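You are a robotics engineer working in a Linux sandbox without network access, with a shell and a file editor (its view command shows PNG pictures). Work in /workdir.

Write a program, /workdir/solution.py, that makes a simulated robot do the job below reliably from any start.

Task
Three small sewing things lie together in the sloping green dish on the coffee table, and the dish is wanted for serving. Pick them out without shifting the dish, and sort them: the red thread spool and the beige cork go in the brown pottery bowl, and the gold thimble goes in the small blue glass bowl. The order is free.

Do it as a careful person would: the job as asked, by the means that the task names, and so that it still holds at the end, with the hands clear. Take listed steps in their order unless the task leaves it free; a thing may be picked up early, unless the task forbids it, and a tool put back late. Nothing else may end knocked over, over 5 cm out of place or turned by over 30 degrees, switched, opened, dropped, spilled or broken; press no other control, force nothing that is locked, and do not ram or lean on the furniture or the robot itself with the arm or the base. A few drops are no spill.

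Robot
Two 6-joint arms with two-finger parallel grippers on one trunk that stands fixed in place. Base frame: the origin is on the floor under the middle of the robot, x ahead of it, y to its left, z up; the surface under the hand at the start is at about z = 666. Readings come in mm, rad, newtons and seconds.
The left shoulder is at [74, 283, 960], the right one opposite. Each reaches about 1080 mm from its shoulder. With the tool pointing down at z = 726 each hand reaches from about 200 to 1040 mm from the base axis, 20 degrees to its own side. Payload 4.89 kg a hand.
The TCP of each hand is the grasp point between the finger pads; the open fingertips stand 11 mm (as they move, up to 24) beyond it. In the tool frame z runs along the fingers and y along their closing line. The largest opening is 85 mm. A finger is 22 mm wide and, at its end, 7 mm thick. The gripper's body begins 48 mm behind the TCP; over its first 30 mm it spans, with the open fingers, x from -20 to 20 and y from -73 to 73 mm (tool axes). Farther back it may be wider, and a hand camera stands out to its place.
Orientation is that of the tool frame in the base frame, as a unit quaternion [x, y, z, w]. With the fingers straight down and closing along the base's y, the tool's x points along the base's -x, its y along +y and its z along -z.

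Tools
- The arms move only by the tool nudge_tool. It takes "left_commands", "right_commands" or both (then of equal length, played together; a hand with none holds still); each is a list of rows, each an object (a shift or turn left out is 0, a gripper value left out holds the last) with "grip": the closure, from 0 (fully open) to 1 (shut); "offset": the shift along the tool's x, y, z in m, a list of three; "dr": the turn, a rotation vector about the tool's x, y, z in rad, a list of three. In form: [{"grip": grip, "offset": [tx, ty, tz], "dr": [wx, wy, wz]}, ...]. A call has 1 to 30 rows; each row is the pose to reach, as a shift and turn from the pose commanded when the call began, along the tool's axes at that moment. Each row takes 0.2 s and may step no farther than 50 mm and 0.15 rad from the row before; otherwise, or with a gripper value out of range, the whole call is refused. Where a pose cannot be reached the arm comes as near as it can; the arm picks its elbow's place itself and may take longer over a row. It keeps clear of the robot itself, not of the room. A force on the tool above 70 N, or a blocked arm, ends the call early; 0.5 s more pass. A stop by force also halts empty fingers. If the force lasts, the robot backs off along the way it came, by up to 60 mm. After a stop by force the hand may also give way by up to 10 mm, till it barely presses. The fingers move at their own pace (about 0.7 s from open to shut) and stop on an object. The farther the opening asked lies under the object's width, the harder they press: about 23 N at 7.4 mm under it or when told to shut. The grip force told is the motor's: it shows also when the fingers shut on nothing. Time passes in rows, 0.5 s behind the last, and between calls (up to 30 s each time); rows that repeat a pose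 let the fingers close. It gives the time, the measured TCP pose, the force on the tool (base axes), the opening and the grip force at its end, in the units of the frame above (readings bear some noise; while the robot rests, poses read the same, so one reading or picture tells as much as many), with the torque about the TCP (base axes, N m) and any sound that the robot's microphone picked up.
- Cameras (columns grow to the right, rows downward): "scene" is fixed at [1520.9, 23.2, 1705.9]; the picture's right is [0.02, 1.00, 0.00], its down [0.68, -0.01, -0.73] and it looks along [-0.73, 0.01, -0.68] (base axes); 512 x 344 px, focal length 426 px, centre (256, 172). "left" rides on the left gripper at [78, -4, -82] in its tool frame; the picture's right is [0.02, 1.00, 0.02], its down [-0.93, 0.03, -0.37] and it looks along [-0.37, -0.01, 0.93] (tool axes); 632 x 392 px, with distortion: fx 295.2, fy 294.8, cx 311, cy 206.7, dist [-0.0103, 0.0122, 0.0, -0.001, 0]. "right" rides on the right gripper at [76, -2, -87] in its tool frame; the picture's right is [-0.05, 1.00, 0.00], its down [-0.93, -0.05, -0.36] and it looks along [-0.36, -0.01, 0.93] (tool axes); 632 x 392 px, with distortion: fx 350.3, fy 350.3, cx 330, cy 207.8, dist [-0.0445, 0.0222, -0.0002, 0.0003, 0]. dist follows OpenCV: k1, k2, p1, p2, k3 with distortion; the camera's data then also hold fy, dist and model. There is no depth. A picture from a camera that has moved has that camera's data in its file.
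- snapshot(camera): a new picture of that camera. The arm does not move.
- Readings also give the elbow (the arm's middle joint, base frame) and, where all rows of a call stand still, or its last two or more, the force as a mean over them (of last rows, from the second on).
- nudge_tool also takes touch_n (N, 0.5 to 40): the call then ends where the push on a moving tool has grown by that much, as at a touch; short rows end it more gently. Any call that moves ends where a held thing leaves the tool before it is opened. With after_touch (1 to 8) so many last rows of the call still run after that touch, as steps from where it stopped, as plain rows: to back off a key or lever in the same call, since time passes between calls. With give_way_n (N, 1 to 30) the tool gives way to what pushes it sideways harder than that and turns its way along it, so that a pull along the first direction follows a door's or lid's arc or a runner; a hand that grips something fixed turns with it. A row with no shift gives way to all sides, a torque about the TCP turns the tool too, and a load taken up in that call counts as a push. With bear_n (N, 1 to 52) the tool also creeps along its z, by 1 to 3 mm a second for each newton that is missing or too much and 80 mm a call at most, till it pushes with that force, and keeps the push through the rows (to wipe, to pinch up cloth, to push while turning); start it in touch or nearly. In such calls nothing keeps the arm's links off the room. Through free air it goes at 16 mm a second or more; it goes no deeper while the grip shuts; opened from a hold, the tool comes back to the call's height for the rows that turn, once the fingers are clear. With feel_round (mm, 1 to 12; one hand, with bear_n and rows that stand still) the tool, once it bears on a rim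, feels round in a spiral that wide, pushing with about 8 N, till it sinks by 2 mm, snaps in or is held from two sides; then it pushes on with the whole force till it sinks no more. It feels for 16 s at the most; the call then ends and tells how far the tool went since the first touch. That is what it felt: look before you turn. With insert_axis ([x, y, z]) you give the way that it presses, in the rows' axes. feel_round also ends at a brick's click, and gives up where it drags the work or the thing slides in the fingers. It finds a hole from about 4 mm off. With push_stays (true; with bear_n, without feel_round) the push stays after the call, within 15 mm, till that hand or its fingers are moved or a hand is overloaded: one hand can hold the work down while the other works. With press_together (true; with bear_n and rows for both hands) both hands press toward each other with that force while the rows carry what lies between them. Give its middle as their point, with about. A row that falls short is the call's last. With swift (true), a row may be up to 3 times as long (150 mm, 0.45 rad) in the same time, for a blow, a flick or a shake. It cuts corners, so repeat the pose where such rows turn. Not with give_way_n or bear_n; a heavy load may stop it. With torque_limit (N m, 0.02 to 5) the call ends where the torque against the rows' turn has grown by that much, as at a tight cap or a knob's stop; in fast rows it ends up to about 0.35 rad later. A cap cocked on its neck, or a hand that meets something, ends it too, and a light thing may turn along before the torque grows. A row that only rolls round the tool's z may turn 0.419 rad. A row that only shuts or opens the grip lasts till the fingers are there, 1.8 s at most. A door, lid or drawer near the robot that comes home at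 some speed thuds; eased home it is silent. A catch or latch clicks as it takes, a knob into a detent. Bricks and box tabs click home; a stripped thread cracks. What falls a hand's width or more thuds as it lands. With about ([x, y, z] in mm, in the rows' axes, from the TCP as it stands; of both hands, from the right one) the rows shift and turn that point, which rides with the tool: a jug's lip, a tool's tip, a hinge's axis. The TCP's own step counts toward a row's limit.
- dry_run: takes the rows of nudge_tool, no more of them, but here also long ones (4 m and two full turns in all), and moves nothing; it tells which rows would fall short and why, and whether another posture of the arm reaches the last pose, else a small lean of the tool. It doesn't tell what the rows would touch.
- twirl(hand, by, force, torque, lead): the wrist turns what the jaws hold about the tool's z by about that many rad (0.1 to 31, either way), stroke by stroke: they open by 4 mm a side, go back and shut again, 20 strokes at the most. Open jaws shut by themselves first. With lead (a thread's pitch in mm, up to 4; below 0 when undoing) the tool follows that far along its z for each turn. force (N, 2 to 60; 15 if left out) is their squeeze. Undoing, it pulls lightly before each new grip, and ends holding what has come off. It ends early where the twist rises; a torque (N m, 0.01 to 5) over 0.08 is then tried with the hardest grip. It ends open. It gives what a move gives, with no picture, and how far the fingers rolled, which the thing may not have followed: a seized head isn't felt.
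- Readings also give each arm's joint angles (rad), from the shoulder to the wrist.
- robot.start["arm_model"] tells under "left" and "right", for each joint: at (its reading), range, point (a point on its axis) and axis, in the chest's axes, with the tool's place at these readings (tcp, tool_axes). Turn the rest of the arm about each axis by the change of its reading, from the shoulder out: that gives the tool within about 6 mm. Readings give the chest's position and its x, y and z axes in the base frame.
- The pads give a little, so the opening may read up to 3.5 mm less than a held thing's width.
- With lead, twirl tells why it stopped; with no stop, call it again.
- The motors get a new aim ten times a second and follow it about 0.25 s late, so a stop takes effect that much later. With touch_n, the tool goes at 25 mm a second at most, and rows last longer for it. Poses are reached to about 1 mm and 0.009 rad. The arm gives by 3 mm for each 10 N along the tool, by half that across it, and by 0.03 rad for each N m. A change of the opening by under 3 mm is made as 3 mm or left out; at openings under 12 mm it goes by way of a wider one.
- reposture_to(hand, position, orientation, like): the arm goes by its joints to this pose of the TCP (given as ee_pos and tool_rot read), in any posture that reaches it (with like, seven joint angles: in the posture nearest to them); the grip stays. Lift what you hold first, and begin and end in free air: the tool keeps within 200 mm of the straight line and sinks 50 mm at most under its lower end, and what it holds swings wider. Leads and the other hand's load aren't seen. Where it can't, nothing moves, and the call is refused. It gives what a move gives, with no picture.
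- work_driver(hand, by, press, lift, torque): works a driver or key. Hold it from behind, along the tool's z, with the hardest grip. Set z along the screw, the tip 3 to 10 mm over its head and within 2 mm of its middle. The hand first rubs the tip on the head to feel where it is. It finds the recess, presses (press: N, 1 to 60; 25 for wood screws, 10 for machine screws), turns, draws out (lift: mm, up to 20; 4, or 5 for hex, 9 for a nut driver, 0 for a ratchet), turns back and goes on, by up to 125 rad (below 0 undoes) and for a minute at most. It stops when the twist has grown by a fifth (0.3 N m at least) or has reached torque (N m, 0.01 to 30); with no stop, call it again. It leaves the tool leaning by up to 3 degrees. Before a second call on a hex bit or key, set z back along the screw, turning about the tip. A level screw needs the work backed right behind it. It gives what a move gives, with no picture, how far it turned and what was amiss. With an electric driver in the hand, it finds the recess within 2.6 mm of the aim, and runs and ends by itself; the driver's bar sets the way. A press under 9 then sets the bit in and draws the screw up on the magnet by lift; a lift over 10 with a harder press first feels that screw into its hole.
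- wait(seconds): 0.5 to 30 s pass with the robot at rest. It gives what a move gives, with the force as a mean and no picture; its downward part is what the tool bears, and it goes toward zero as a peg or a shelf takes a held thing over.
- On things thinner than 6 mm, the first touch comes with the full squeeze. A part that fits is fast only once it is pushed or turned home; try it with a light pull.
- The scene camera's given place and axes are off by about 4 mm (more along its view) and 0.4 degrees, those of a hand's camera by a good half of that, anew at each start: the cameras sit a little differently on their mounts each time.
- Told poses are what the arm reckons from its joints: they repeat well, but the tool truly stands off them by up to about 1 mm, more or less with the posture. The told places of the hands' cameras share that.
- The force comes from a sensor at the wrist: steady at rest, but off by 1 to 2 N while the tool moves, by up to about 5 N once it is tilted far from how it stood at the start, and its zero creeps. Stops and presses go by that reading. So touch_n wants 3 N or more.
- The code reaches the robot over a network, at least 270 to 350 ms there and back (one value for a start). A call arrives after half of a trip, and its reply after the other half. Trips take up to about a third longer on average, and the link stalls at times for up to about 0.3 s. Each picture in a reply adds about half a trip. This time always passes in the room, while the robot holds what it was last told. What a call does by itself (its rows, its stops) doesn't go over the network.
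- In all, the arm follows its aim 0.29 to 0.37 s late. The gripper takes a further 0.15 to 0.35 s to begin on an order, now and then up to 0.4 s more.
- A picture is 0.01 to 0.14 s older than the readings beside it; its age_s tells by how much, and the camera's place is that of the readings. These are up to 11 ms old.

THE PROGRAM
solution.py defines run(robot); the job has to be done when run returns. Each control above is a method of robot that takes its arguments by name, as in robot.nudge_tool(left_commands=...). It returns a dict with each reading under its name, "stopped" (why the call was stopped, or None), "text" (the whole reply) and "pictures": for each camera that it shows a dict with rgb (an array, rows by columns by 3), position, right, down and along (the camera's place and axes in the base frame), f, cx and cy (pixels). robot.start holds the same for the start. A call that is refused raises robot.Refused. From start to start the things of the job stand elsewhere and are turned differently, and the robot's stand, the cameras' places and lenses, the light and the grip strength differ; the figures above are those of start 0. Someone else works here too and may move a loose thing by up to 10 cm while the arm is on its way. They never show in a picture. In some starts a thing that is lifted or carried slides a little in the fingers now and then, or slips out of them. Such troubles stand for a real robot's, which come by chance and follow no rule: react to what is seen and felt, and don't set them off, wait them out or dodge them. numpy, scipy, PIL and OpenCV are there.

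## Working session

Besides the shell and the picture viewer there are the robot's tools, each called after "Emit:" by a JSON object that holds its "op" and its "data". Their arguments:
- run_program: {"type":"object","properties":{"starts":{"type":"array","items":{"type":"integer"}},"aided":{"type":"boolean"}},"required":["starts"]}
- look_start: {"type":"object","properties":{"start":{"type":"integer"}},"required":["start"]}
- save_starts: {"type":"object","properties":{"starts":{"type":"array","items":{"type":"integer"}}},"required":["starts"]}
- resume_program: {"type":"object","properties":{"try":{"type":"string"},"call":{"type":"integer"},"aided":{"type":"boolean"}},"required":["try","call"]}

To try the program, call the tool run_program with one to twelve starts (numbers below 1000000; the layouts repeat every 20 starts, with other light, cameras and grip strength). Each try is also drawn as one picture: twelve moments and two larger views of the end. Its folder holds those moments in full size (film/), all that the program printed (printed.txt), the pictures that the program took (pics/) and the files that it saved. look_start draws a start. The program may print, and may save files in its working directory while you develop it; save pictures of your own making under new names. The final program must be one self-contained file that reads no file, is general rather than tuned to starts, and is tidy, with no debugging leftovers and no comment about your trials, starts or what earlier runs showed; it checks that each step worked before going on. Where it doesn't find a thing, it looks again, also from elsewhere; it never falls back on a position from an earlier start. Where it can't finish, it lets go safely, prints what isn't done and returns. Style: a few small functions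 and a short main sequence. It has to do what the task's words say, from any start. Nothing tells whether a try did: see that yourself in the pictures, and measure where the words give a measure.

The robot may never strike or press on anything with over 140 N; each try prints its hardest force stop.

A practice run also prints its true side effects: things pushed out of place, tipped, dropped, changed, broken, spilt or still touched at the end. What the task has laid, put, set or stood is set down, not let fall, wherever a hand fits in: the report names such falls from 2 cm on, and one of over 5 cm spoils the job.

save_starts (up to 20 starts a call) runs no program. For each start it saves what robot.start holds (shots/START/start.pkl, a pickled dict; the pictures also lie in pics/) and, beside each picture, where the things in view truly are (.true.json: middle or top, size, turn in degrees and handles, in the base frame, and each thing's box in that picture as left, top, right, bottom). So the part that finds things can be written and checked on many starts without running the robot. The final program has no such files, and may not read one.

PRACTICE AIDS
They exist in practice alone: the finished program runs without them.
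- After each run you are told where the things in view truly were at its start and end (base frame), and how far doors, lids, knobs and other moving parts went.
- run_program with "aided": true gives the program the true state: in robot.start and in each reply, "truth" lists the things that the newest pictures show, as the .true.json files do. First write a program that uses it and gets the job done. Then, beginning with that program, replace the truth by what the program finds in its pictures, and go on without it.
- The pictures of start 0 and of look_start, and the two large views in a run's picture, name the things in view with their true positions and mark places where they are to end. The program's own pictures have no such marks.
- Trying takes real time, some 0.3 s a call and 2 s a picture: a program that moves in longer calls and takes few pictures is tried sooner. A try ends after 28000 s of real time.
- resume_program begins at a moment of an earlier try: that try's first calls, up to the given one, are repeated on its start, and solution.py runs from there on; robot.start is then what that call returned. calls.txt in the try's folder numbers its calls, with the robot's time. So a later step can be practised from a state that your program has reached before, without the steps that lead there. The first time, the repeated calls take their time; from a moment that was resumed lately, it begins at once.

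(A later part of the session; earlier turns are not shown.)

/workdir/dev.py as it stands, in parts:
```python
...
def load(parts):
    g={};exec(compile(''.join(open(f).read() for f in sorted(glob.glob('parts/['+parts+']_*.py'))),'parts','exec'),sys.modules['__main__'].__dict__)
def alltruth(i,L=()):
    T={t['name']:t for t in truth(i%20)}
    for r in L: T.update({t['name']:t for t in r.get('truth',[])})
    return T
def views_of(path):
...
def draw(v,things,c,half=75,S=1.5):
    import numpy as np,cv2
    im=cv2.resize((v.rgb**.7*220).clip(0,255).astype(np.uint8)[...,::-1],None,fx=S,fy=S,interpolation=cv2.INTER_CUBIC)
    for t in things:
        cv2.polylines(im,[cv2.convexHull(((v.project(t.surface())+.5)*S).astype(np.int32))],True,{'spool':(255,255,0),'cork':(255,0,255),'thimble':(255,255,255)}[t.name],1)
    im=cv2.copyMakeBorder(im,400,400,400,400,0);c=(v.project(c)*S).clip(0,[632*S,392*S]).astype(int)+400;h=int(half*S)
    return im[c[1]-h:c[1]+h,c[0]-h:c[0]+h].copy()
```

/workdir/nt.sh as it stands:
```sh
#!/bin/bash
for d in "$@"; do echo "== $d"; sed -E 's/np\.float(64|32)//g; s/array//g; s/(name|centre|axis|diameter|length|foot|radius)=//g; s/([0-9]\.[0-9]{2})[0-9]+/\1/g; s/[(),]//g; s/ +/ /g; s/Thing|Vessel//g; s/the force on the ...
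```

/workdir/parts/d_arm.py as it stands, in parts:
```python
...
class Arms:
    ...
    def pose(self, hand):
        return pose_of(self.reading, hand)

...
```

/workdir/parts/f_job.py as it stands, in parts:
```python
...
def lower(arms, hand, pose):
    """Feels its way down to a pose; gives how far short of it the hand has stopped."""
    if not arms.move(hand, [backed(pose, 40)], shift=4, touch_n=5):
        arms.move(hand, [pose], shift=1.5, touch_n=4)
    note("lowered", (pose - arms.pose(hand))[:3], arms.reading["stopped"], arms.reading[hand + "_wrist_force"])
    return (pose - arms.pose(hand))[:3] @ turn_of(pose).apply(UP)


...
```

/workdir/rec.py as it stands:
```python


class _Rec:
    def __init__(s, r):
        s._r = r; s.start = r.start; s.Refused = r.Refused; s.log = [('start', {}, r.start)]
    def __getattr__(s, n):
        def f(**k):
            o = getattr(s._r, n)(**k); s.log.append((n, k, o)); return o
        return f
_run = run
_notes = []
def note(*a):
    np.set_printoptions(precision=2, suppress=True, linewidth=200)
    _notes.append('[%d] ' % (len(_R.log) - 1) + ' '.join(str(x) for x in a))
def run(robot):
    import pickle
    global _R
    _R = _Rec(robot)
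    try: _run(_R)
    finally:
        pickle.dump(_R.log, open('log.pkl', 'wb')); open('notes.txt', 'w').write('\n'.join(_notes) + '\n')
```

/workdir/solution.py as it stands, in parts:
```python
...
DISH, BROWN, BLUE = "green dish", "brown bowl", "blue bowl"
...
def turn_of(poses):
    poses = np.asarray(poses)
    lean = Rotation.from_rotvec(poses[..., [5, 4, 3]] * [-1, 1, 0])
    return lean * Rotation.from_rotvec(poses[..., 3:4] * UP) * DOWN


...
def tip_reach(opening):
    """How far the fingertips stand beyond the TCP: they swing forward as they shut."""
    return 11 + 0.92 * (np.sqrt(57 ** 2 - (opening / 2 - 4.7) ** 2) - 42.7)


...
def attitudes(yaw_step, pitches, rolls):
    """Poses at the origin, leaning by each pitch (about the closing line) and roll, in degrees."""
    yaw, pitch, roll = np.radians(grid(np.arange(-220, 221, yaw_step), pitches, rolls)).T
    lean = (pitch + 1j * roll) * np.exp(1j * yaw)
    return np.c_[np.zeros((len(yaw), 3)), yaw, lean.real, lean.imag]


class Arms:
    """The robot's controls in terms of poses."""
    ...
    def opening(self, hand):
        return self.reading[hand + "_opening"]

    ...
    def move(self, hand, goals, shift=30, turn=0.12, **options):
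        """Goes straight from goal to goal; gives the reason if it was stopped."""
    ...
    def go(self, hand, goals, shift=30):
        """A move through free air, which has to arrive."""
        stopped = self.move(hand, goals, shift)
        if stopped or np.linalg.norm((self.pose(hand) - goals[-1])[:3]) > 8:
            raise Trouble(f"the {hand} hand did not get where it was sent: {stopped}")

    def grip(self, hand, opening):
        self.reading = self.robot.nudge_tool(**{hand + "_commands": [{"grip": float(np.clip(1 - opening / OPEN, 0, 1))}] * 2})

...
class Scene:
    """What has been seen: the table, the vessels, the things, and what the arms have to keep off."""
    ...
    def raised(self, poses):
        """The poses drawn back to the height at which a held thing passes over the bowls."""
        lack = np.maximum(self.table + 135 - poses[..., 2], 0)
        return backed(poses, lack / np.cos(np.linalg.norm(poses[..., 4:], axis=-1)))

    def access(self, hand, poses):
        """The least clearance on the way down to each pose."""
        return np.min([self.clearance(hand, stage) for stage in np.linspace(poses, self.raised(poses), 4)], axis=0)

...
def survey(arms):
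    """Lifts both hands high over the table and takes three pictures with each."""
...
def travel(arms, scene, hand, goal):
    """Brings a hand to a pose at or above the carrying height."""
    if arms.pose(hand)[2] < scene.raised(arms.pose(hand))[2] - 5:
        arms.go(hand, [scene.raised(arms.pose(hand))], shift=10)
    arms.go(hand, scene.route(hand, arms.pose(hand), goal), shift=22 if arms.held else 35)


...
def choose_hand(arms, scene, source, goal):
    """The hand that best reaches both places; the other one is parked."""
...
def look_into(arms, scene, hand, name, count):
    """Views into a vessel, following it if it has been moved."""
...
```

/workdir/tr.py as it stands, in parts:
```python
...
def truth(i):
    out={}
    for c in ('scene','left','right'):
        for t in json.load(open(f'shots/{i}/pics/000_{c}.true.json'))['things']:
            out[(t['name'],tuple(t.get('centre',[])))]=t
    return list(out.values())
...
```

```bash
cd /workdir && ls runs runs/007_start0 runs/007_start0/pics && cat tr.py && ./nt.sh runs/007_start0 | cut -c1-200 && cat runs/007_start0/printed.txt | head -30
```

```text
runs:
002_start0
002_start1
002_start12
003_start10
003_start13
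003_start17
003_start2
003_start3
003_start4
004_start0
004_start18
004_start4
004_start6
005_start1
005_start12
005_start13
005_start16
005_start19
005_start3
005_start5
006_start12
007_start0
007_start17
007_start3

runs/007_start0:
calls.txt
film
film.png
log.pkl
notes.txt
pics
printed.txt
solution.py

runs/007_start0/pics:
000_left.json
000_left.png
000_right.json
000_right.png
000_scene.json
000_scene.png
004_left.json
004_left.png
006_left.json
006_left.png
008_left.json
008_left.png
012_right.json
012_right.png
015_right.json
015_right.png
017_right.json
017_right.png
020_right.json
020_right.png
022_right.json
022_right.png
025_right.json
025_right.png
029_right.json
029_right.png
039_right.json
039_right.png
049_right.json
049_right.png
051_right.json
051_right.png
055_right.json
055_right.png
057_right.json
057_right.png
060_right.json
060_right.png
064_right.json
064_right.png
073_right.json
073_right.png
082_right.json
082_right.png
084_right.json
084_right.png
087_right.json
087_right.png
089_right.json
089_right.png
091_right.json
091_right.png
095_right.json
095_right.png
102_right.json
102_right.png
111_right.json
111_right.png
113_right.json
113_right.png
import json,pickle
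def truth(i):
    out={}
    for c in ('scene','left','right'):
        for t in json.load(open(f'shots/{i}/pics/000_{c}.true.json'))['things']:
            out[(t['name'],tuple(t.get('centre',[])))]=t
    return list(out.values())
def start(i): return pickle.load(open(f'shots/{i}/start.pkl','rb'))
== runs/007_start0
[14] mount {'left': [ 1.3 -1.45 0.45] 'right': [1.45 2.4 1.3 ]}
[14] scene 662 1.06 [725.22 396.23 236.59] 1380 [[444.0 295.0 197.0 684.0]] ['green dish' [750 173 662] 111.9 score=0.61 'brown bowl' [284 214 662] 73.44 score=0.47 'blue bowl' [ 908 -164 662] 49.02 s
[20] vessel 'green dish' [747.44 172.84 665. ] 110.9 score=0.76 shift 4.51
[20] found 'spool' [748. 156.3 697.12] [-0.04 -0.08 1. ] 29.98 45.03 score=0.38
[20] found 'cork' [753.3 190.43 688.87] [-0.01 0.03 1. ] 28.06 30.04 score=0.51
[20] found 'thimble' [725.88 182.21 682.92] [-0.91 0.33 -0.24] 19.83 23.98 score=0.37
[20] grasp right spool 28.27 [748.89 151.26 710.47 1.75 0.06 -0.36] 45.98 29.98 gap depth aside floor room slant access [ 8. 9. 0. 5.58 4.57 2.83 41.86]
[25] lowered [-0.31 0.16 0.07] None [-0.1 -0.9 0.8]
[26] gripped 28.8 29.98 [-0.6 -0.7 0.9] 23.4
[29] vessel 'brown bowl' [282.94 215.74 665. ] 71.44 score=0.72 shift 2.93
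[29] set 11.65 [293.61 222.63 709.26 1.75 0.04 -0.24] spot fall free askew [10.1 10.1 0. 0. 20. 0.15]
[32] lowered [-0.61 0.65 -5.45] stopped in row 27 right hand: touch [-0.2 -0.7 1.2]
[32] release 28.8
[38] vessel 'brown bowl' [282.69 216.29 665. ] 72.44 score=0.65 shift 2.93
[38] found 'spool' [292.15 223.96 695.7 ] [-0.04 0.1 -0.99] 30.41 45.66 score=0.66
[44] vessel 'green dish' [746.88 173.48 665. ] 110.9 score=0.69 shift 1.55
[44] found 'cork' [753.2 190.77 689.02] [ 0.01 -0.03 1. ] 28.54 29.97 score=0.77
[44] found 'thimble' [729.19 182.28 682.33] [ 0.94 0.07 -0.33] 18.58 24.41 score=0.38
[44] grasp right cork 25.74 [748.46 183.75 704.23 0.7 -0.28 -0.42] 44.54 28.54 gap depth aside floor room slant access [ 8. 6. 0. 2.29 4.54 6.01 37.02]
[49] lowered [-0.04 0.15 -0.37] None [-0.5 -0.8 1.5]
[50] gripped 25.6 28.54 [-0.2 -1.1 2.0] 22.6
[53] vessel 'brown bowl' [282.83 215.23 665. ] 71.44 score=0.71 shift 0.62
[53] set 2.73 [264.97 196.83 711.83 0.7 0.19 0.16] spot fall free askew [-21.22 -21.22 0. 3.29 5.99 0.99]
[56] lowered [-0.38 -1.03 -0.88] None [0.7 -0.3 1.9]
[56] release 25.6
[62] vessel 'brown bowl' [282.98 214.58 665. ] 72.44 score=0.70 shift 1.54
[62] found 'spool' [293.8 224.54 695.27] [-0.03 -0.09 1. ] 30.76 44.97 score=0.65
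[62] found 'cork' [246.26 198.88 697.85] [-0.52 -0.63 0.58] 28.73 30.53 score=0.97
[68] vessel 'green dish' [747.52 173.32 665. ] 110.9 score=0.68 shift 1.42
[68] found 'thimble' [723.98 178.11 682.89] [ 0.93 -0.21 -0.31] 18.14 23.72 score=0.28
[68] grasp right thimble 16.61 [729.94 175.07 706.21 1.22 0.18 -0.33] 39.72 23.72 gap depth aside floor room slant access [ 8. 0. 5. 1.93 20. 84.58 21.39]
[73] lowered [0.44 0.17 0.51] None [-0.1 -0.6 0.7]
[74] gripped 24.8 23.72 [0.5 -1.0 0.9] 22.5
[77] vessel 'blue bowl' [ 902.75 -165.25 665. ] 48.02 score=0.68 shift 5.12
[77] set -2.92 [ 899.28 -171.27 724.54 1.05 -0.24 -0.42] spot fall free askew [ 0. 0. 0. 19.77 20. 0.05]
[80] lowered [-0.42 0.15 0.2 ] None [-0.9 -1.5 1.1]
[80] release 24.8
[86] vessel 'blue bowl' [ 903.9 -164.9 665. ] 49.02 score=0.70 shift 2.02
[86] found 'thimble' [ 908.48 -155.68 681.18] [ 0.91 -0.41 -0.08] 18.36 22.96 score=0.20
```

View /workdir/start0/pics/000_scene.png

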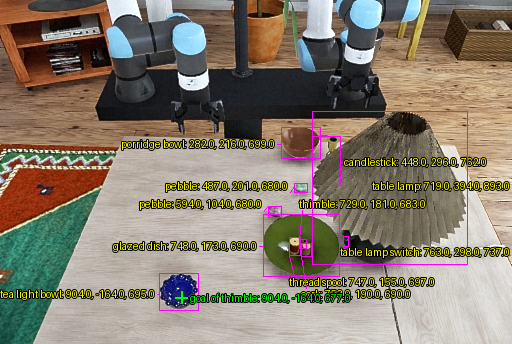

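```bash
cd /workdir && cat > t9.py <<'E'
from dev import *
def note(*a): pass
load('abcde')
rows=[]
for r in sys.argv[1:]:
    L,V=views_of(r); i=int(r.split('start')[1]); T=alltruth(i)
    ims=[]
    for v in V[6:]:
        for n in ('porridge bowl','tea light bowl'):
            c=np.array(T[n]['centre'],float)
            if np.linalg.norm((v.pose[:3]-c)[:2])<130: ims.append(draw(v,[],c,110 if n[0]=='p' else 75,1.0 if n[0]=='p' else 110/75))
    ims=[cv2.resize(m,(220,220)) for m in ims][:9]
    ims+= [ims[0]*0]*(9-len(ims))
    rows.append(np.hstack(ims))
cv2.imwrite('pics/o.png',np.vstack(rows))
E
python t9.py runs/007_start0 runs/007_start3 runs/007_start17; python -c "
from tr import *
for t in truth(0): print(t)"
```

```text
{'name': 'thread spool', 'centre': [747.0, 155.0, 697.0], 'size': [30.0, 30.0, 45.0], 'yaw': 174.0, 'tilt': 0, 'foot_top_z': [675.0, 719.0], 'box': [530, 276, 575, 316]}
{'name': 'porridge bowl', 'centre': [282.0, 216.0, 699.0], 'size': [144.0, 144.0, 66.0], 'yaw': 104.0, 'tilt': 0, 'foot_top_z': [666.0, 732.0]}
{'name': 'cork', 'centre': [753.0, 190.0, 690.0], 'size': [28.0, 28.0, 30.0], 'yaw': 176.0, 'tilt': 0, 'foot_top_z': [675.0, 704.0], 'box': [557, 280, 590, 309]}
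{'name': 'thimble', 'centre': [729.0, 181.0, 683.0], 'size': [20.0, 20.0, 24.0], 'yaw': 58.0, 'tilt': 96, 'foot_top_z': [670.0, 696.0], 'box': [558, 264, 580, 285]}
{'name': 'tea light bowl', 'centre': [904.0, -164.0, 695.0], 'size': [93.0, 88.0, 58.0], 'yaw': -62.0, 'tilt': 0, 'foot_top_z': [666.0, 724.0], 'box': [270, 370, 345, 418]}
{'name': 'candlestick', 'centre': [448.0, 296.0, 762.0], 'size': [100.0, 100.0, 191.0], 'yaw': 172.0, 'tilt': 0, 'foot_top_z': [666.0, 857.0]}
{'name': 'pebble', 'centre': [487.0, 201.0, 680.0], 'size': [41.0, 31.0, 28.0], 'yaw': -92.0, 'tilt': 0, 'foot_top_z': [666.0, 694.0], 'box': [605, 57, 655, 92]}
{'name': 'table lamp', 'centre': [719.0, 394.0, 893.0], 'size': [389.0, 370.0, 454.0], 'yaw': 176.0, 'tilt': 0, 'foot_top_z': [666.0, 1120.0], 'box': [664, 257, 669, 301]}
{'name': 'pebble', 'centre': [594.0, 104.0, 680.0], 'size': [41.0, 31.0, 28.0], 'yaw': -137.0, 'tilt': 0, 'foot_top_z': [666.0, 694.0], 'box': [506, 160, 541, 194]}
{'name': 'reading glasses', 'centre': [441.0, 538.0, 685.0], 'size': [139.0, 145.0, 37.0], 'yaw': -86.0, 'tilt': 0, 'foot_top_z': [666.0, 704.0]}
{'name': 'table lamp switch', 'centre': [763.0, 298.0, 737.0], 'handles': [[765.0, 293.0, 737.0]], 'moves': 'turns', 'axis': [-0.91, -0.41, 0.0], 'pivot': [761.0, 302.0, 738.0], 'now': -0.0, 'shut_open': [0.0, 20.0]}
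{'name': 'glazed dish', 'centre': [748.0, 173.0, 690.0], 'size': [223.0, 212.0, 49.0], 'yaw': 176.0, 'tilt': 0, 'foot_top_z': [666.0, 715.0], 'box': [488, 218, 666, 369]}
```

View /workdir/pics/o.png

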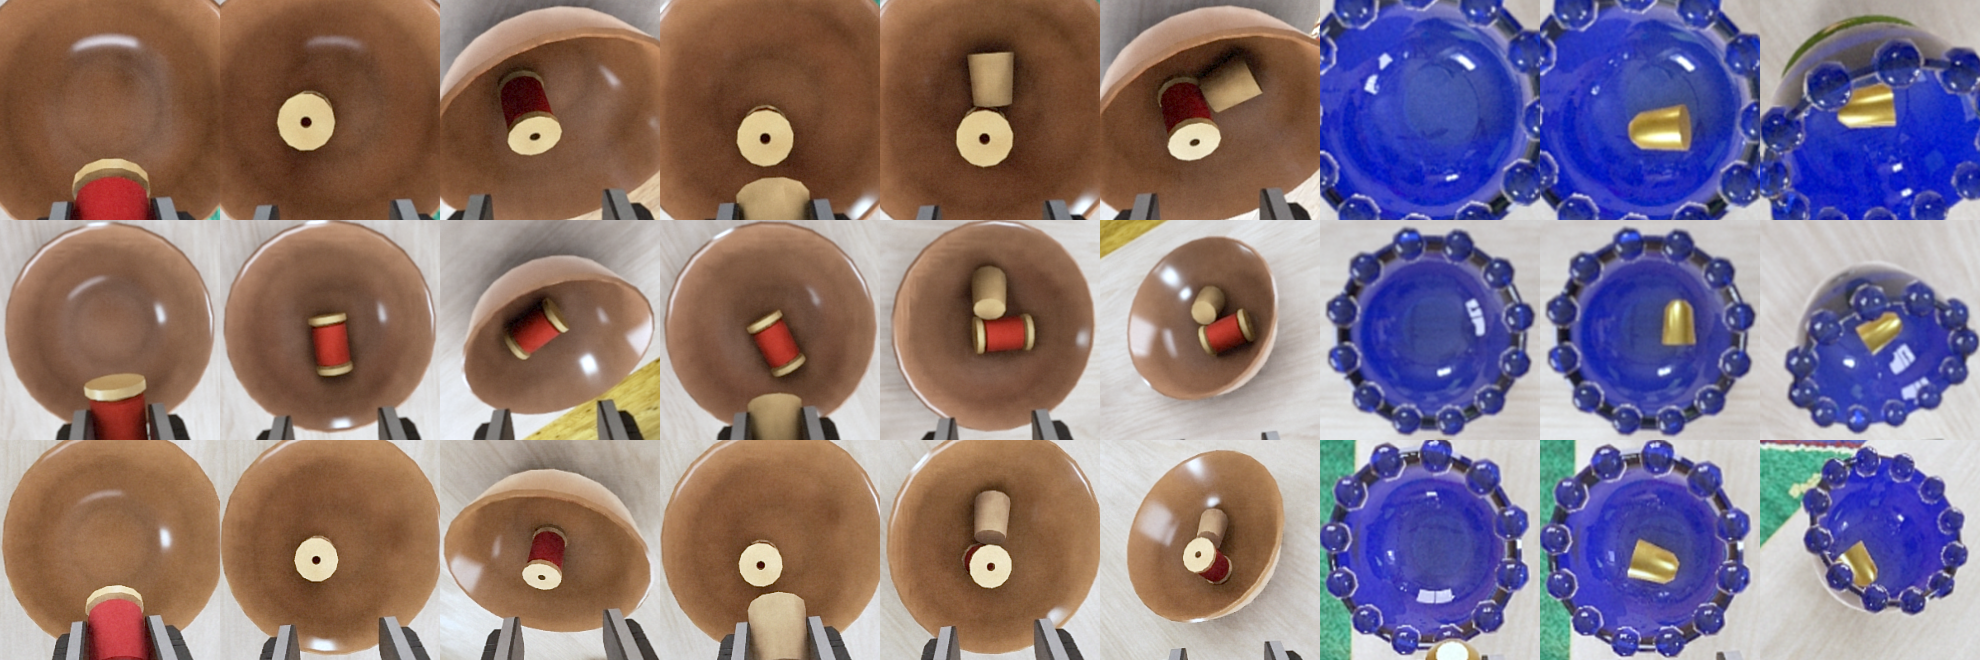

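```bash
cd /workdir && cat > probe_blue.py <<'E'

def run(robot):
    arms = Arms(robot)
    scene = Scene(survey(arms))
    hand = choose_hand(arms, scene, scene.vessels[BLUE].foot, scene.vessels[BLUE].foot)
    look_into(arms, scene, hand, BLUE, 1)
    o = robot.snapshot(camera=hand)
    t = [t for t in o['truth'] if t['name'] == 'tea light bowl'][0]
    note(t, scene.vessels[BLUE])
    c = np.array(t['centre']); table = t['foot_top_z'][0]
    P = attitudes(13, [0], [0]); P[:, :3] = c + [0, 0, 10]
    gaps = scene.access(hand, P)
    k = np.argmax(np.minimum(gaps, np.roll(gaps, -1)) - abs(P[:, 3] - arms.pose(hand)[3]))
    travel(arms, scene, hand, scene.raised(P[k]))
    for p, openings, off in ((P[k], (17, 22, 27, 33, 40), 0), (P[k + 1], (22, 27), 0), (P[k + 1], (22,), 4), (P[k + 1], (22,), -4)):
        for op in openings:
            up = p.copy(); up[2] = table + 55; up[:3] += turn_of(p).apply([0, off, 0])
            arms.go(hand, [scene.raised(up) - [0, 0, 40, 0, 0, 0]]); arms.grip(hand, op)
            arms.move(hand, [up], shift=4, touch_n=3)
            dn = up.copy(); dn[2] = table + 20
            arms.move(hand, [dn], shift=1.2, touch_n=3)
            r = arms.reading
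            note('yaw %.2f off %d open %.1f tip over table %.1f' % (p[3], off, arms.opening(hand), arms.pose(hand)[2] - tip_reach(arms.opening(hand)) - table), r[hand + '_wrist_force'], r[hand + '_torque'])
            arms.go(hand, [scene.raised(up) - [0, 0, 40, 0, 0, 0]])
    o = robot.snapshot(camera=hand)
    note([t for t in o['truth'] if t['name'] == 'tea light bowl'])
E
cat parts/*.py probe_blue.py rec.py > solution.py
cat > t10.py <<'E'
from dev import *
def note(*a): pass
load('abcde')
rows=[]
for r in sys.argv[1:]:
    L,V=views_of(r); i=int(r.split('start')[1]); T=alltruth(i)
    c=np.array(T['porridge bowl']['centre'],float)
    W=[v for v in V[6:] if np.linalg.norm((v.pose[:3]-c)[:2])<130][4:6]
    ims=[]
    for v in W:
        ims.append(draw(v,[],c,130,1.0))
        keep=v.rgb
        for m in (v.redness,v.yellowness):
            v.rgb=(cv2.applyColorMap((m.clip(0,1)*255).astype(np.uint8),cv2.COLORMAP_TURBO)[...,::-1]/220.)**(1/.7)
            ims.append(draw(v,[],c,130,1.0))
    rows.append(np.hstack(ims))
cv2.imwrite('pics/o.png',np.vstack(rows))
E
python t10.py runs/007_start0 runs/007_start3 runs/007_start17; python -c "
from tr import *
for i in range(20):
  print(i,[ (t['centre'],t['size']) for t in truth(i) if t['name']=='tea light bowl'])"
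```

```text
0 [([904.0, -164.0, 695.0], [93.0, 88.0, 58.0])]
1 [([529.0, 222.0, 698.0], [92.0, 87.0, 58.0])]
2 [([486.0, 184.0, 684.0], [93.0, 89.0, 59.0])]
3 [([512.0, 4.0, 631.0], [82.0, 78.0, 52.0])]
4 [([390.0, -344.0, 696.0], [92.0, 88.0, 58.0])]
5 [([627.0, -68.0, 701.0], [92.0, 88.0, 58.0])]
6 [([555.0, 211.0, 628.0], [82.0, 78.0, 52.0])]
7 [([451.0, 128.0, 623.0], [81.0, 77.0, 51.0])]
8 [([550.0, 117.0, 660.0], [86.0, 82.0, 54.0])]
9 [([577.0, 155.0, 682.0], [90.0, 85.0, 57.0])]
10 [([548.0, -317.0, 627.0], [81.0, 78.0, 51.0])]
11 [([395.0, -15.0, 673.0], [92.0, 87.0, 58.0])]
12 [([706.0, 52.0, 669.0], [87.0, 83.0, 55.0])]
13 [([426.0, 42.0, 608.0], [83.0, 79.0, 52.0])]
14 [([556.0, 247.0, 669.0], [90.0, 85.0, 56.0])]
15 [([499.0, -296.0, 694.0], [94.0, 89.0, 59.0])]
16 [([621.0, 25.0, 638.0], [81.0, 77.0, 51.0])]
17 [([968.0, -46.0, 688.0], [91.0, 86.0, 57.0])]
18 [([952.0, 51.0, 684.0], [93.0, 89.0, 59.0])]
19 [([590.0, 281.0, 641.0], [86.0, 82.0, 54.0])]
```

View /workdir/pics/o.png

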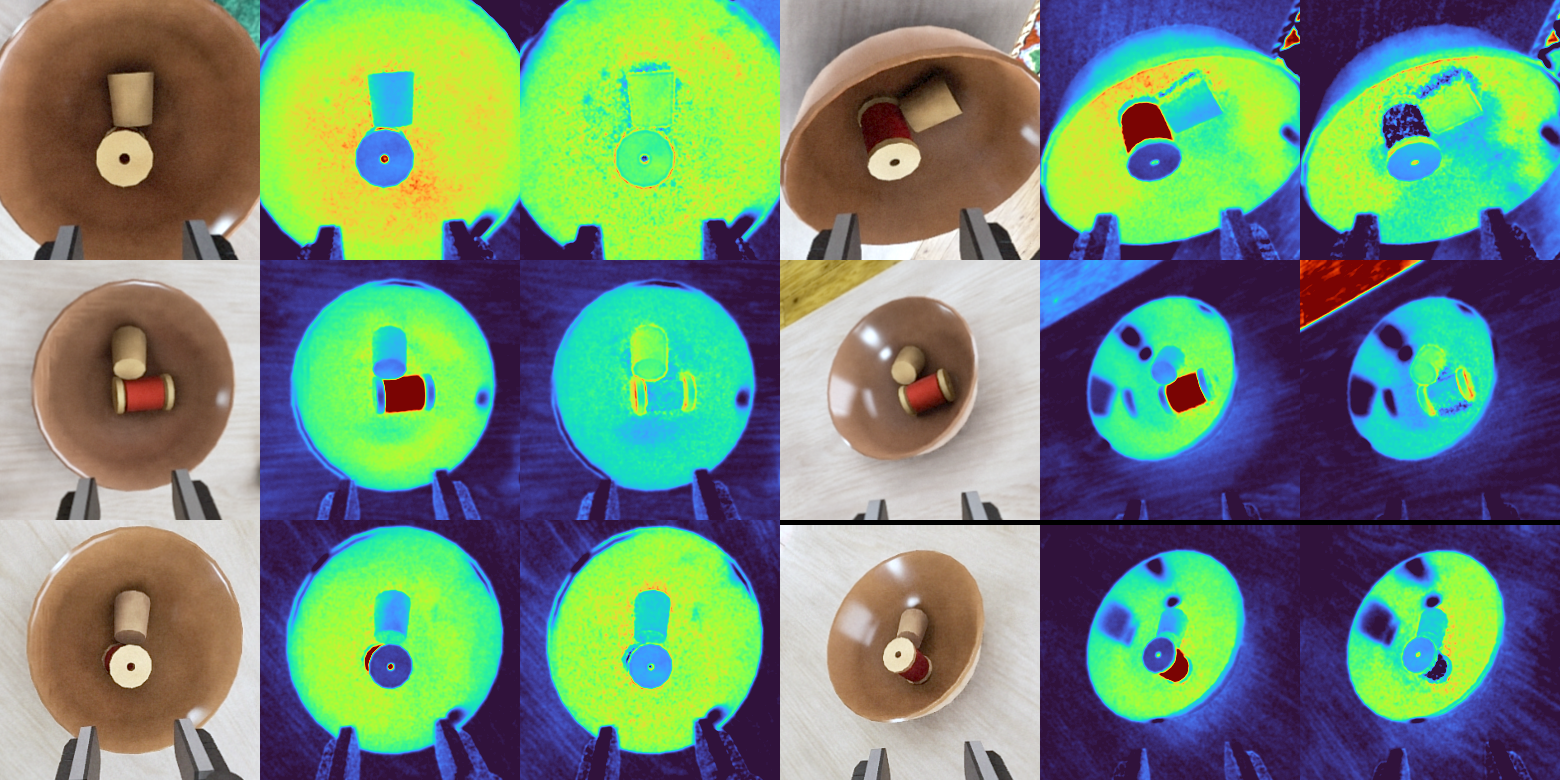

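Emit:
{"op": "run_program", "data": {"starts": [7,15], "aided": true}}

```text
start 7: the program ran to its end; ended at 147 s after 64 calls; force stops 0; side effects: none; picture: runs/008_start7/film.png
truly, at the start (base frame, mm): thread spool middle [743.0, -114.0, 628.0], turned 98.0 degrees; porridge bowl middle [482.0, -135.0, 626.0], turned 134.0 degrees; cork middle [777.0, -118.0, 618.0], turned 85.0 degrees; thimble middle [769.0, -96.0, 613.0], turned 154.0 degrees; tea light bowl middle [451.0, 128.0, 623.0], turned -41.0 degrees; candlestick middle [845.0, 168.0, 681.0], turned 117.0 degrees; pebble middle [776.0, 118.0, 609.0], turned -153.0 degrees; pebble middle [716.0, 22.0, 609.0], turned 98.0 degrees; glazed dish middle [760.0, -110.0, 619.0], turned 94.0 degrees
truly, at the end (base frame, mm): thread spool middle [743.0, -114.0, 628.0], turned 98.0 degrees; porridge bowl middle [482.0, -135.0, 626.0], turned 134.0 degrees; cork middle [777.0, -118.0, 618.0], turned 85.0 degrees; thimble middle [769.0, -96.0, 613.0], turned 154.0 degrees; tea light bowl middle [451.0, 128.0, 623.0], turned -28.0 degrees; pebble middle [716.0, 22.0, 609.0], turned 98.0 degrees; pebble middle [776.0, 118.0, 609.0], turned -153.0 degrees; glazed dish middle [760.0, -110.0, 619.0], turned 94.0 degrees; candlestick middle [845.0, 168.0, 681.0], turned 117.0 degrees

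start 15: the program ran to its end; ended at 143 s after 64 calls; force stops 0; side effects: none; picture: runs/008_start15/film.png
truly, at the start (base frame, mm): thread spool middle [767.0, -197.0, 696.0], turned 85.0 degrees; porridge bowl middle [555.0, -61.0, 698.0], turned -2.0 degrees; cork middle [801.0, -206.0, 688.0], turned 88.0 degrees; thimble middle [790.0, -185.0, 682.0], turned 162.0 degrees; tea light bowl middle [499.0, -296.0, 694.0], turned -94.0 degrees; pebble middle [710.0, -5.0, 678.0], turned 136.0 degrees; pebble middle [808.0, 55.0, 678.0], turned -174.0 degrees; candlestick middle [905.0, 128.0, 760.0], turned 26.0 degrees; glazed dish middle [785.0, -198.0, 689.0], turned 85.0 degrees
truly, at the end (base frame, mm): thread spool middle [767.0, -197.0, 696.0], turned 85.0 degrees; porridge bowl middle [555.0, -61.0, 698.0], turned -2.0 degrees; cork middle [801.0, -206.0, 688.0], turned 88.0 degrees; thimble middle [790.0, -185.0, 682.0], turned 162.0 degrees; tea light bowl middle [499.0, -296.0, 694.0], turned -95.0 degrees; glazed dish middle [785.0, -198.0, 689.0], turned 85.0 degrees; pebble middle [710.0, -5.0, 678.0], turned 136.0 degrees; table lamp switch middle [909.0, -216.0, 736.0], turned to -0.0 degrees (shut 0.0, open 20.0)
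truly, parts that move: table lamp switch turns from 0 (shut) to 20 (open) degrees: -0 at the start, -0 to -0 on the way, -0 at the end
```

```bash
cd /workdir && ./nt.sh runs/008_* | cut -c1-170 | grep -v -e mount -e scene
```

```text
== runs/008_start15
[16] vessel 'blue bowl' [ 498.75 -297.25 664. ] 49.02 score=0.80 shift 5.80
[17] {'name': 'tea light bowl' 'centre': [499.0 -296.0 694.0] 'size': [94.0 89.0 59.0] 'yaw': -94.0 'tilt': 0 'foot_top_z': [665.0 724.0]} 'blue bowl' [ 498.75 -297.25 66
[22] yaw 1.38 off 0 open 16.7 tip over table 11.6 [-0.9 -0.1 1.0] [0.01 -0.06 0.01]
[27] yaw 1.38 off 0 open 22.0 tip over table 14.3 [-1.4 0.4 1.1] [-0.08 -0.18 0.0]
[32] yaw 1.38 off 0 open 26.8 tip over table 14.8 [-0.8 0.6 0.9] [-0.07 -0.1 0.01]
[37] yaw 1.38 off 0 open 33.1 tip over table 16.1 [-0.6 0.4 1.8] [-0.04 -0.06 0.0]
[42] yaw 1.38 off 0 open 40.0 tip over table 18.2 [-0.1 0.5 1.1] [-0.05 0.0 0.0]
[47] yaw 1.61 off 0 open 22.0 tip over table 14.0 [-0.5 0.5 1.1] [-0.04 -0.09 0.0]
[52] yaw 1.61 off 0 open 27.2 tip over table 14.8 [-0.6 -0.6 0.5] [0.09 -0.07 0.0]
[57] yaw 1.61 off 4 open 22.0 tip over table 14.2 [-0.6 -0.1 1.8] [-0.01 -0.07 0.0]
[62] yaw 1.61 off -4 open 22.0 tip over table 13.8 [-0.6 0.4 1.8] [-0.04 -0.05 0.01]
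[64] [{'name': 'tea light bowl' 'centre': [499.0 -296.0 694.0] 'size': [94.0 89.0 59.0] 'yaw': -95.0 'tilt': 0 'foot_top_z': [665.0 724.0]}]
== runs/008_start7
[16] vessel 'blue bowl' [452.53 127.33 598. ] 42.28 score=0.79 shift 2.81
[17] {'name': 'tea light bowl' 'centre': [451.0 128.0 623.0] 'size': [81.0 77.0 51.0] 'yaw': -41.0 'tilt': 0 'foot_top_z': [597.0 648.0]} 'blue bowl' [452.53 127.33 598. 
[22] yaw -1.80 off 0 open 17.3 tip over table 7.7 [0.3 0.4 0.4] [-0.07 0.02 0.01]
[27] yaw -1.80 off 0 open 22.0 tip over table 8.9 [0.5 -0.3 0.6] [0.02 0.08 0.01]
[32] yaw -1.80 off 0 open 26.6 tip over table 10.7 [-0.4 -0.2 0.9] [0.01 -0.04 0.02]
[37] yaw -1.80 off 0 open 32.4 tip over table 16.2 [-0.1 -0.1 0.4] [0.0 0.02 0.02]
[42] yaw -1.80 off 0 open 39.2 tip over table 30.3 [0.3 0.1 -0.6] [-0.03 0.04 0.01]
[47] yaw -1.57 off 0 open 21.6 tip over table 8.8 [-0.4 0.0 0.6] [-0.03 -0.04 0.01]
[52] yaw -1.57 off 0 open 26.3 tip over table 10.7 [-0.7 -0.5 0.9] [0.02 -0.04 0.0]
[57] yaw -1.57 off 4 open 21.6 tip over table 11.1 [-0.9 -0.3 1.7] [0.06 -0.08 0.02]
[62] yaw -1.57 off -4 open 21.6 tip over table 11.6 [0.8 0.3 2.1] [-0.05 0.05 0.03]
[64] [{'name': 'tea light bowl' 'centre': [451.0 128.0 623.0] 'size': [81.0 77.0 51.0] 'yaw': -28.0 'tilt': 0 'foot_top_z': [597.0 648.0]}]
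```

View /workdir/runs/008_start7/film.png

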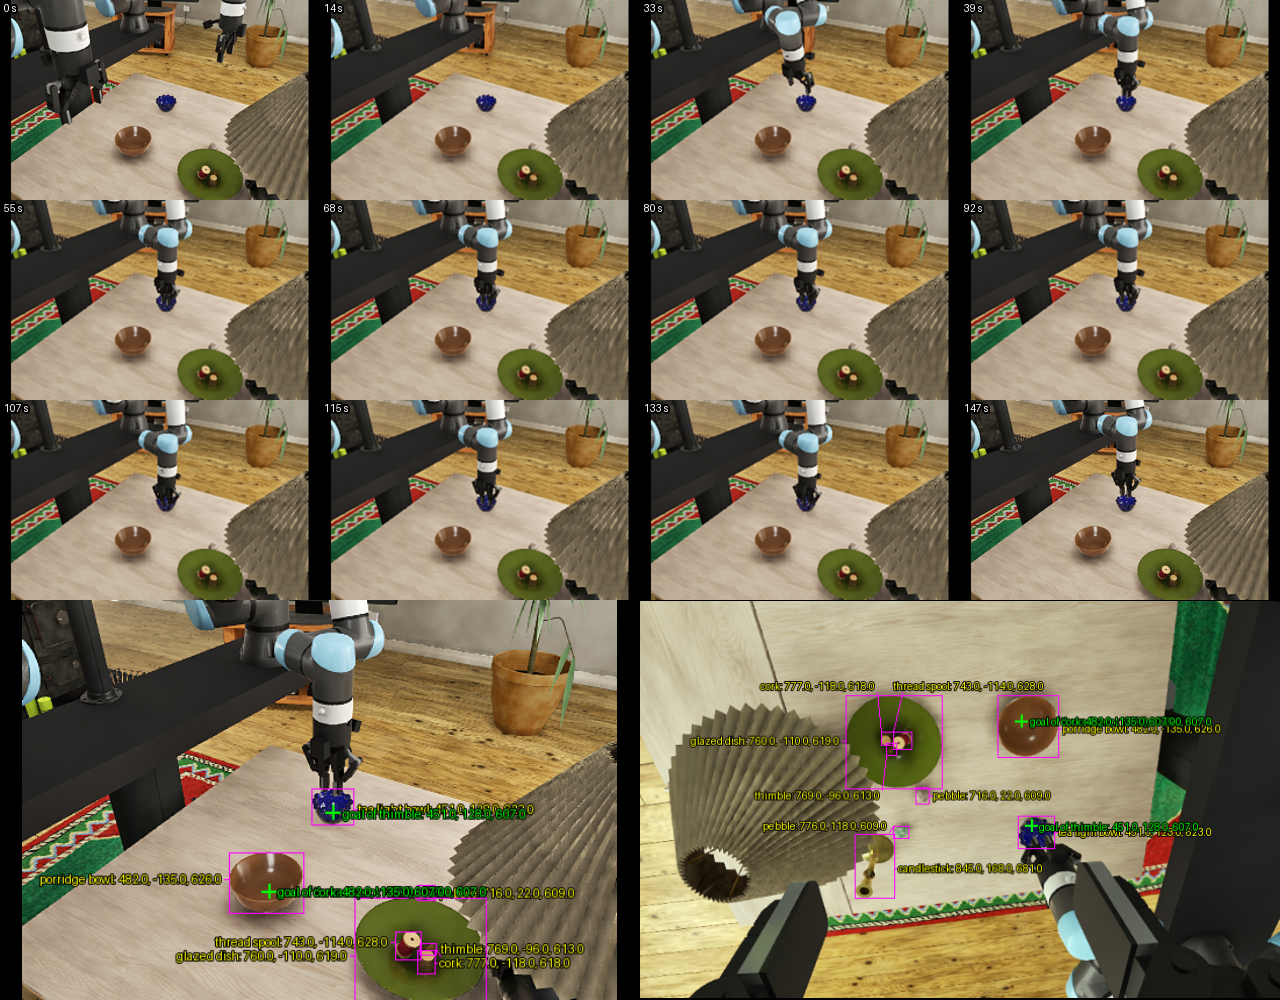

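```bash
cd /workdir && python -c "
import pickle,numpy as np
for r in ('7','15'):
  L=pickle.load(open('runs/008_start%s/log.pkl'%r,'rb'))
  for j,(n,k,o) in enumerate(L):
    if (35<j<49 and r=='7') or (r=='15' and j in (22,27,32,37,42)):
        h='left' if 'left_commands' in k else 'right'
        print(j,o[h+'_ee_pos'],o[h+'_opening'],o[h+'_wrist_force'],str(o['stopped'])[:40], [l for l in o['text'].split('\n') if 'sound' in l.lower() or 'heard' in l.lower()])
print(L[42][2]['text'])
"
```

```text
36 [451.0, 128.0, 652.2] 32.8 [-0.4, 0.1, 0.7] None []
37 [451.3, 127.9, 636.3] 32.4 [-0.1, -0.1, 0.4] stopped in row 16 (left hand): the force []
38 [450.7, 128.6, 693.5] 33.1 [0.4, -0.1, -0.8] None []
39 [450.6, 127.6, 693.4] 33.1 [0.2, -0.1, -0.5] None []
40 [450.6, 127.7, 693.4] 40.0 [0.1, -0.1, -0.6] None []
41 [451.2, 127.9, 652.0] 40.0 [0.4, -0.2, 0.4] None []
42 [451.3, 128.1, 649.6] 39.2 [0.3, 0.1, -0.6] stopped in row 5 (left hand): the force  []
43 [450.7, 127.6, 693.2] 39.2 [0.4, 0.2, -2.1] None []
44 [451.4, 128.2, 693.4] 39.2 [-0.4, -0.4, -1.2] None []
45 [451.8, 128.2, 693.0] 21.6 [-0.3, -0.4, -0.1] None []
46 [450.4, 128.0, 652.2] 21.6 [0.2, -0.2, 0.3] None []
47 [451.2, 127.8, 629.7] 21.6 [-0.4, 0.0, 0.6] stopped in row 22 (left hand): the force []
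48 [450.3, 128.7, 692.7] 21.6 [0.0, 0.0, -0.5] None []
22 [499.0, -295.6, 700.6] 16.7 [-0.9, -0.1, 1.0] stopped in row 19 (right hand): the forc []
27 [499.8, -296.1, 703.1] 22.0 [-1.4, 0.4, 1.1] stopped in row 18 (right hand): the forc []
32 [499.0, -295.9, 703.3] 26.8 [-0.8, 0.6, 0.9] stopped in row 17 (right hand): the forc []
37 [498.3, -296.5, 704.1] 33.1 [-0.6, 0.4, 1.8] stopped in row 17 (right hand): the forc []
42 [499.0, -296.2, 705.4] 40.0 [-0.1, 0.5, 1.1] stopped in row 15 (right hand): the forc []
time_s: 93.9
left_ee_pos: [649.9, 240.0, 1289.8]
left_tool_rot: [0.708, 0.706, -0.001, -0.001]
left_wrist_force: [-0.1, 0.5, 0.0]
left_torque: [-0.1, -0.01, -0.02]
left_opening: 85.1
left_grasp_force: 0.0
left_joint angles: [0.077, 0.365, 0.0, 0.744, 1.107, 1.571, -1.497]
left_elbow: [211.1, 401.1, 1356.9]
right_ee_pos: [499.0, -296.2, 705.4]
right_tool_rot: [-0.635, 0.772, 0.001, 0.002]
right_wrist_force: [-0.1, 0.5, 1.1]
right_torque: [-0.05, 0.0, 0.0]
right_opening: 40.0
right_grasp_force: 0.0
right_joint angles: [-0.024, 0.55, 0.0, 2.3, 2.852, 1.567, -1.401]
right_elbow: [282.0, -418.8, 1322.1]
right joints allow a turn about the tool's z of: [4.363, -1.571]
chest position: [-0.0, 0.2, 960.1]
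chest axes: [[1.0, 0.0, 0.0], [0.0, 1.0, 0.0], [0.0, 0.0, 1.0]]
stopped in row 15 (right hand): the force on the tool changed by as much as was asked; the commanded pose now lies on the row's line, as far along as the tool got
```

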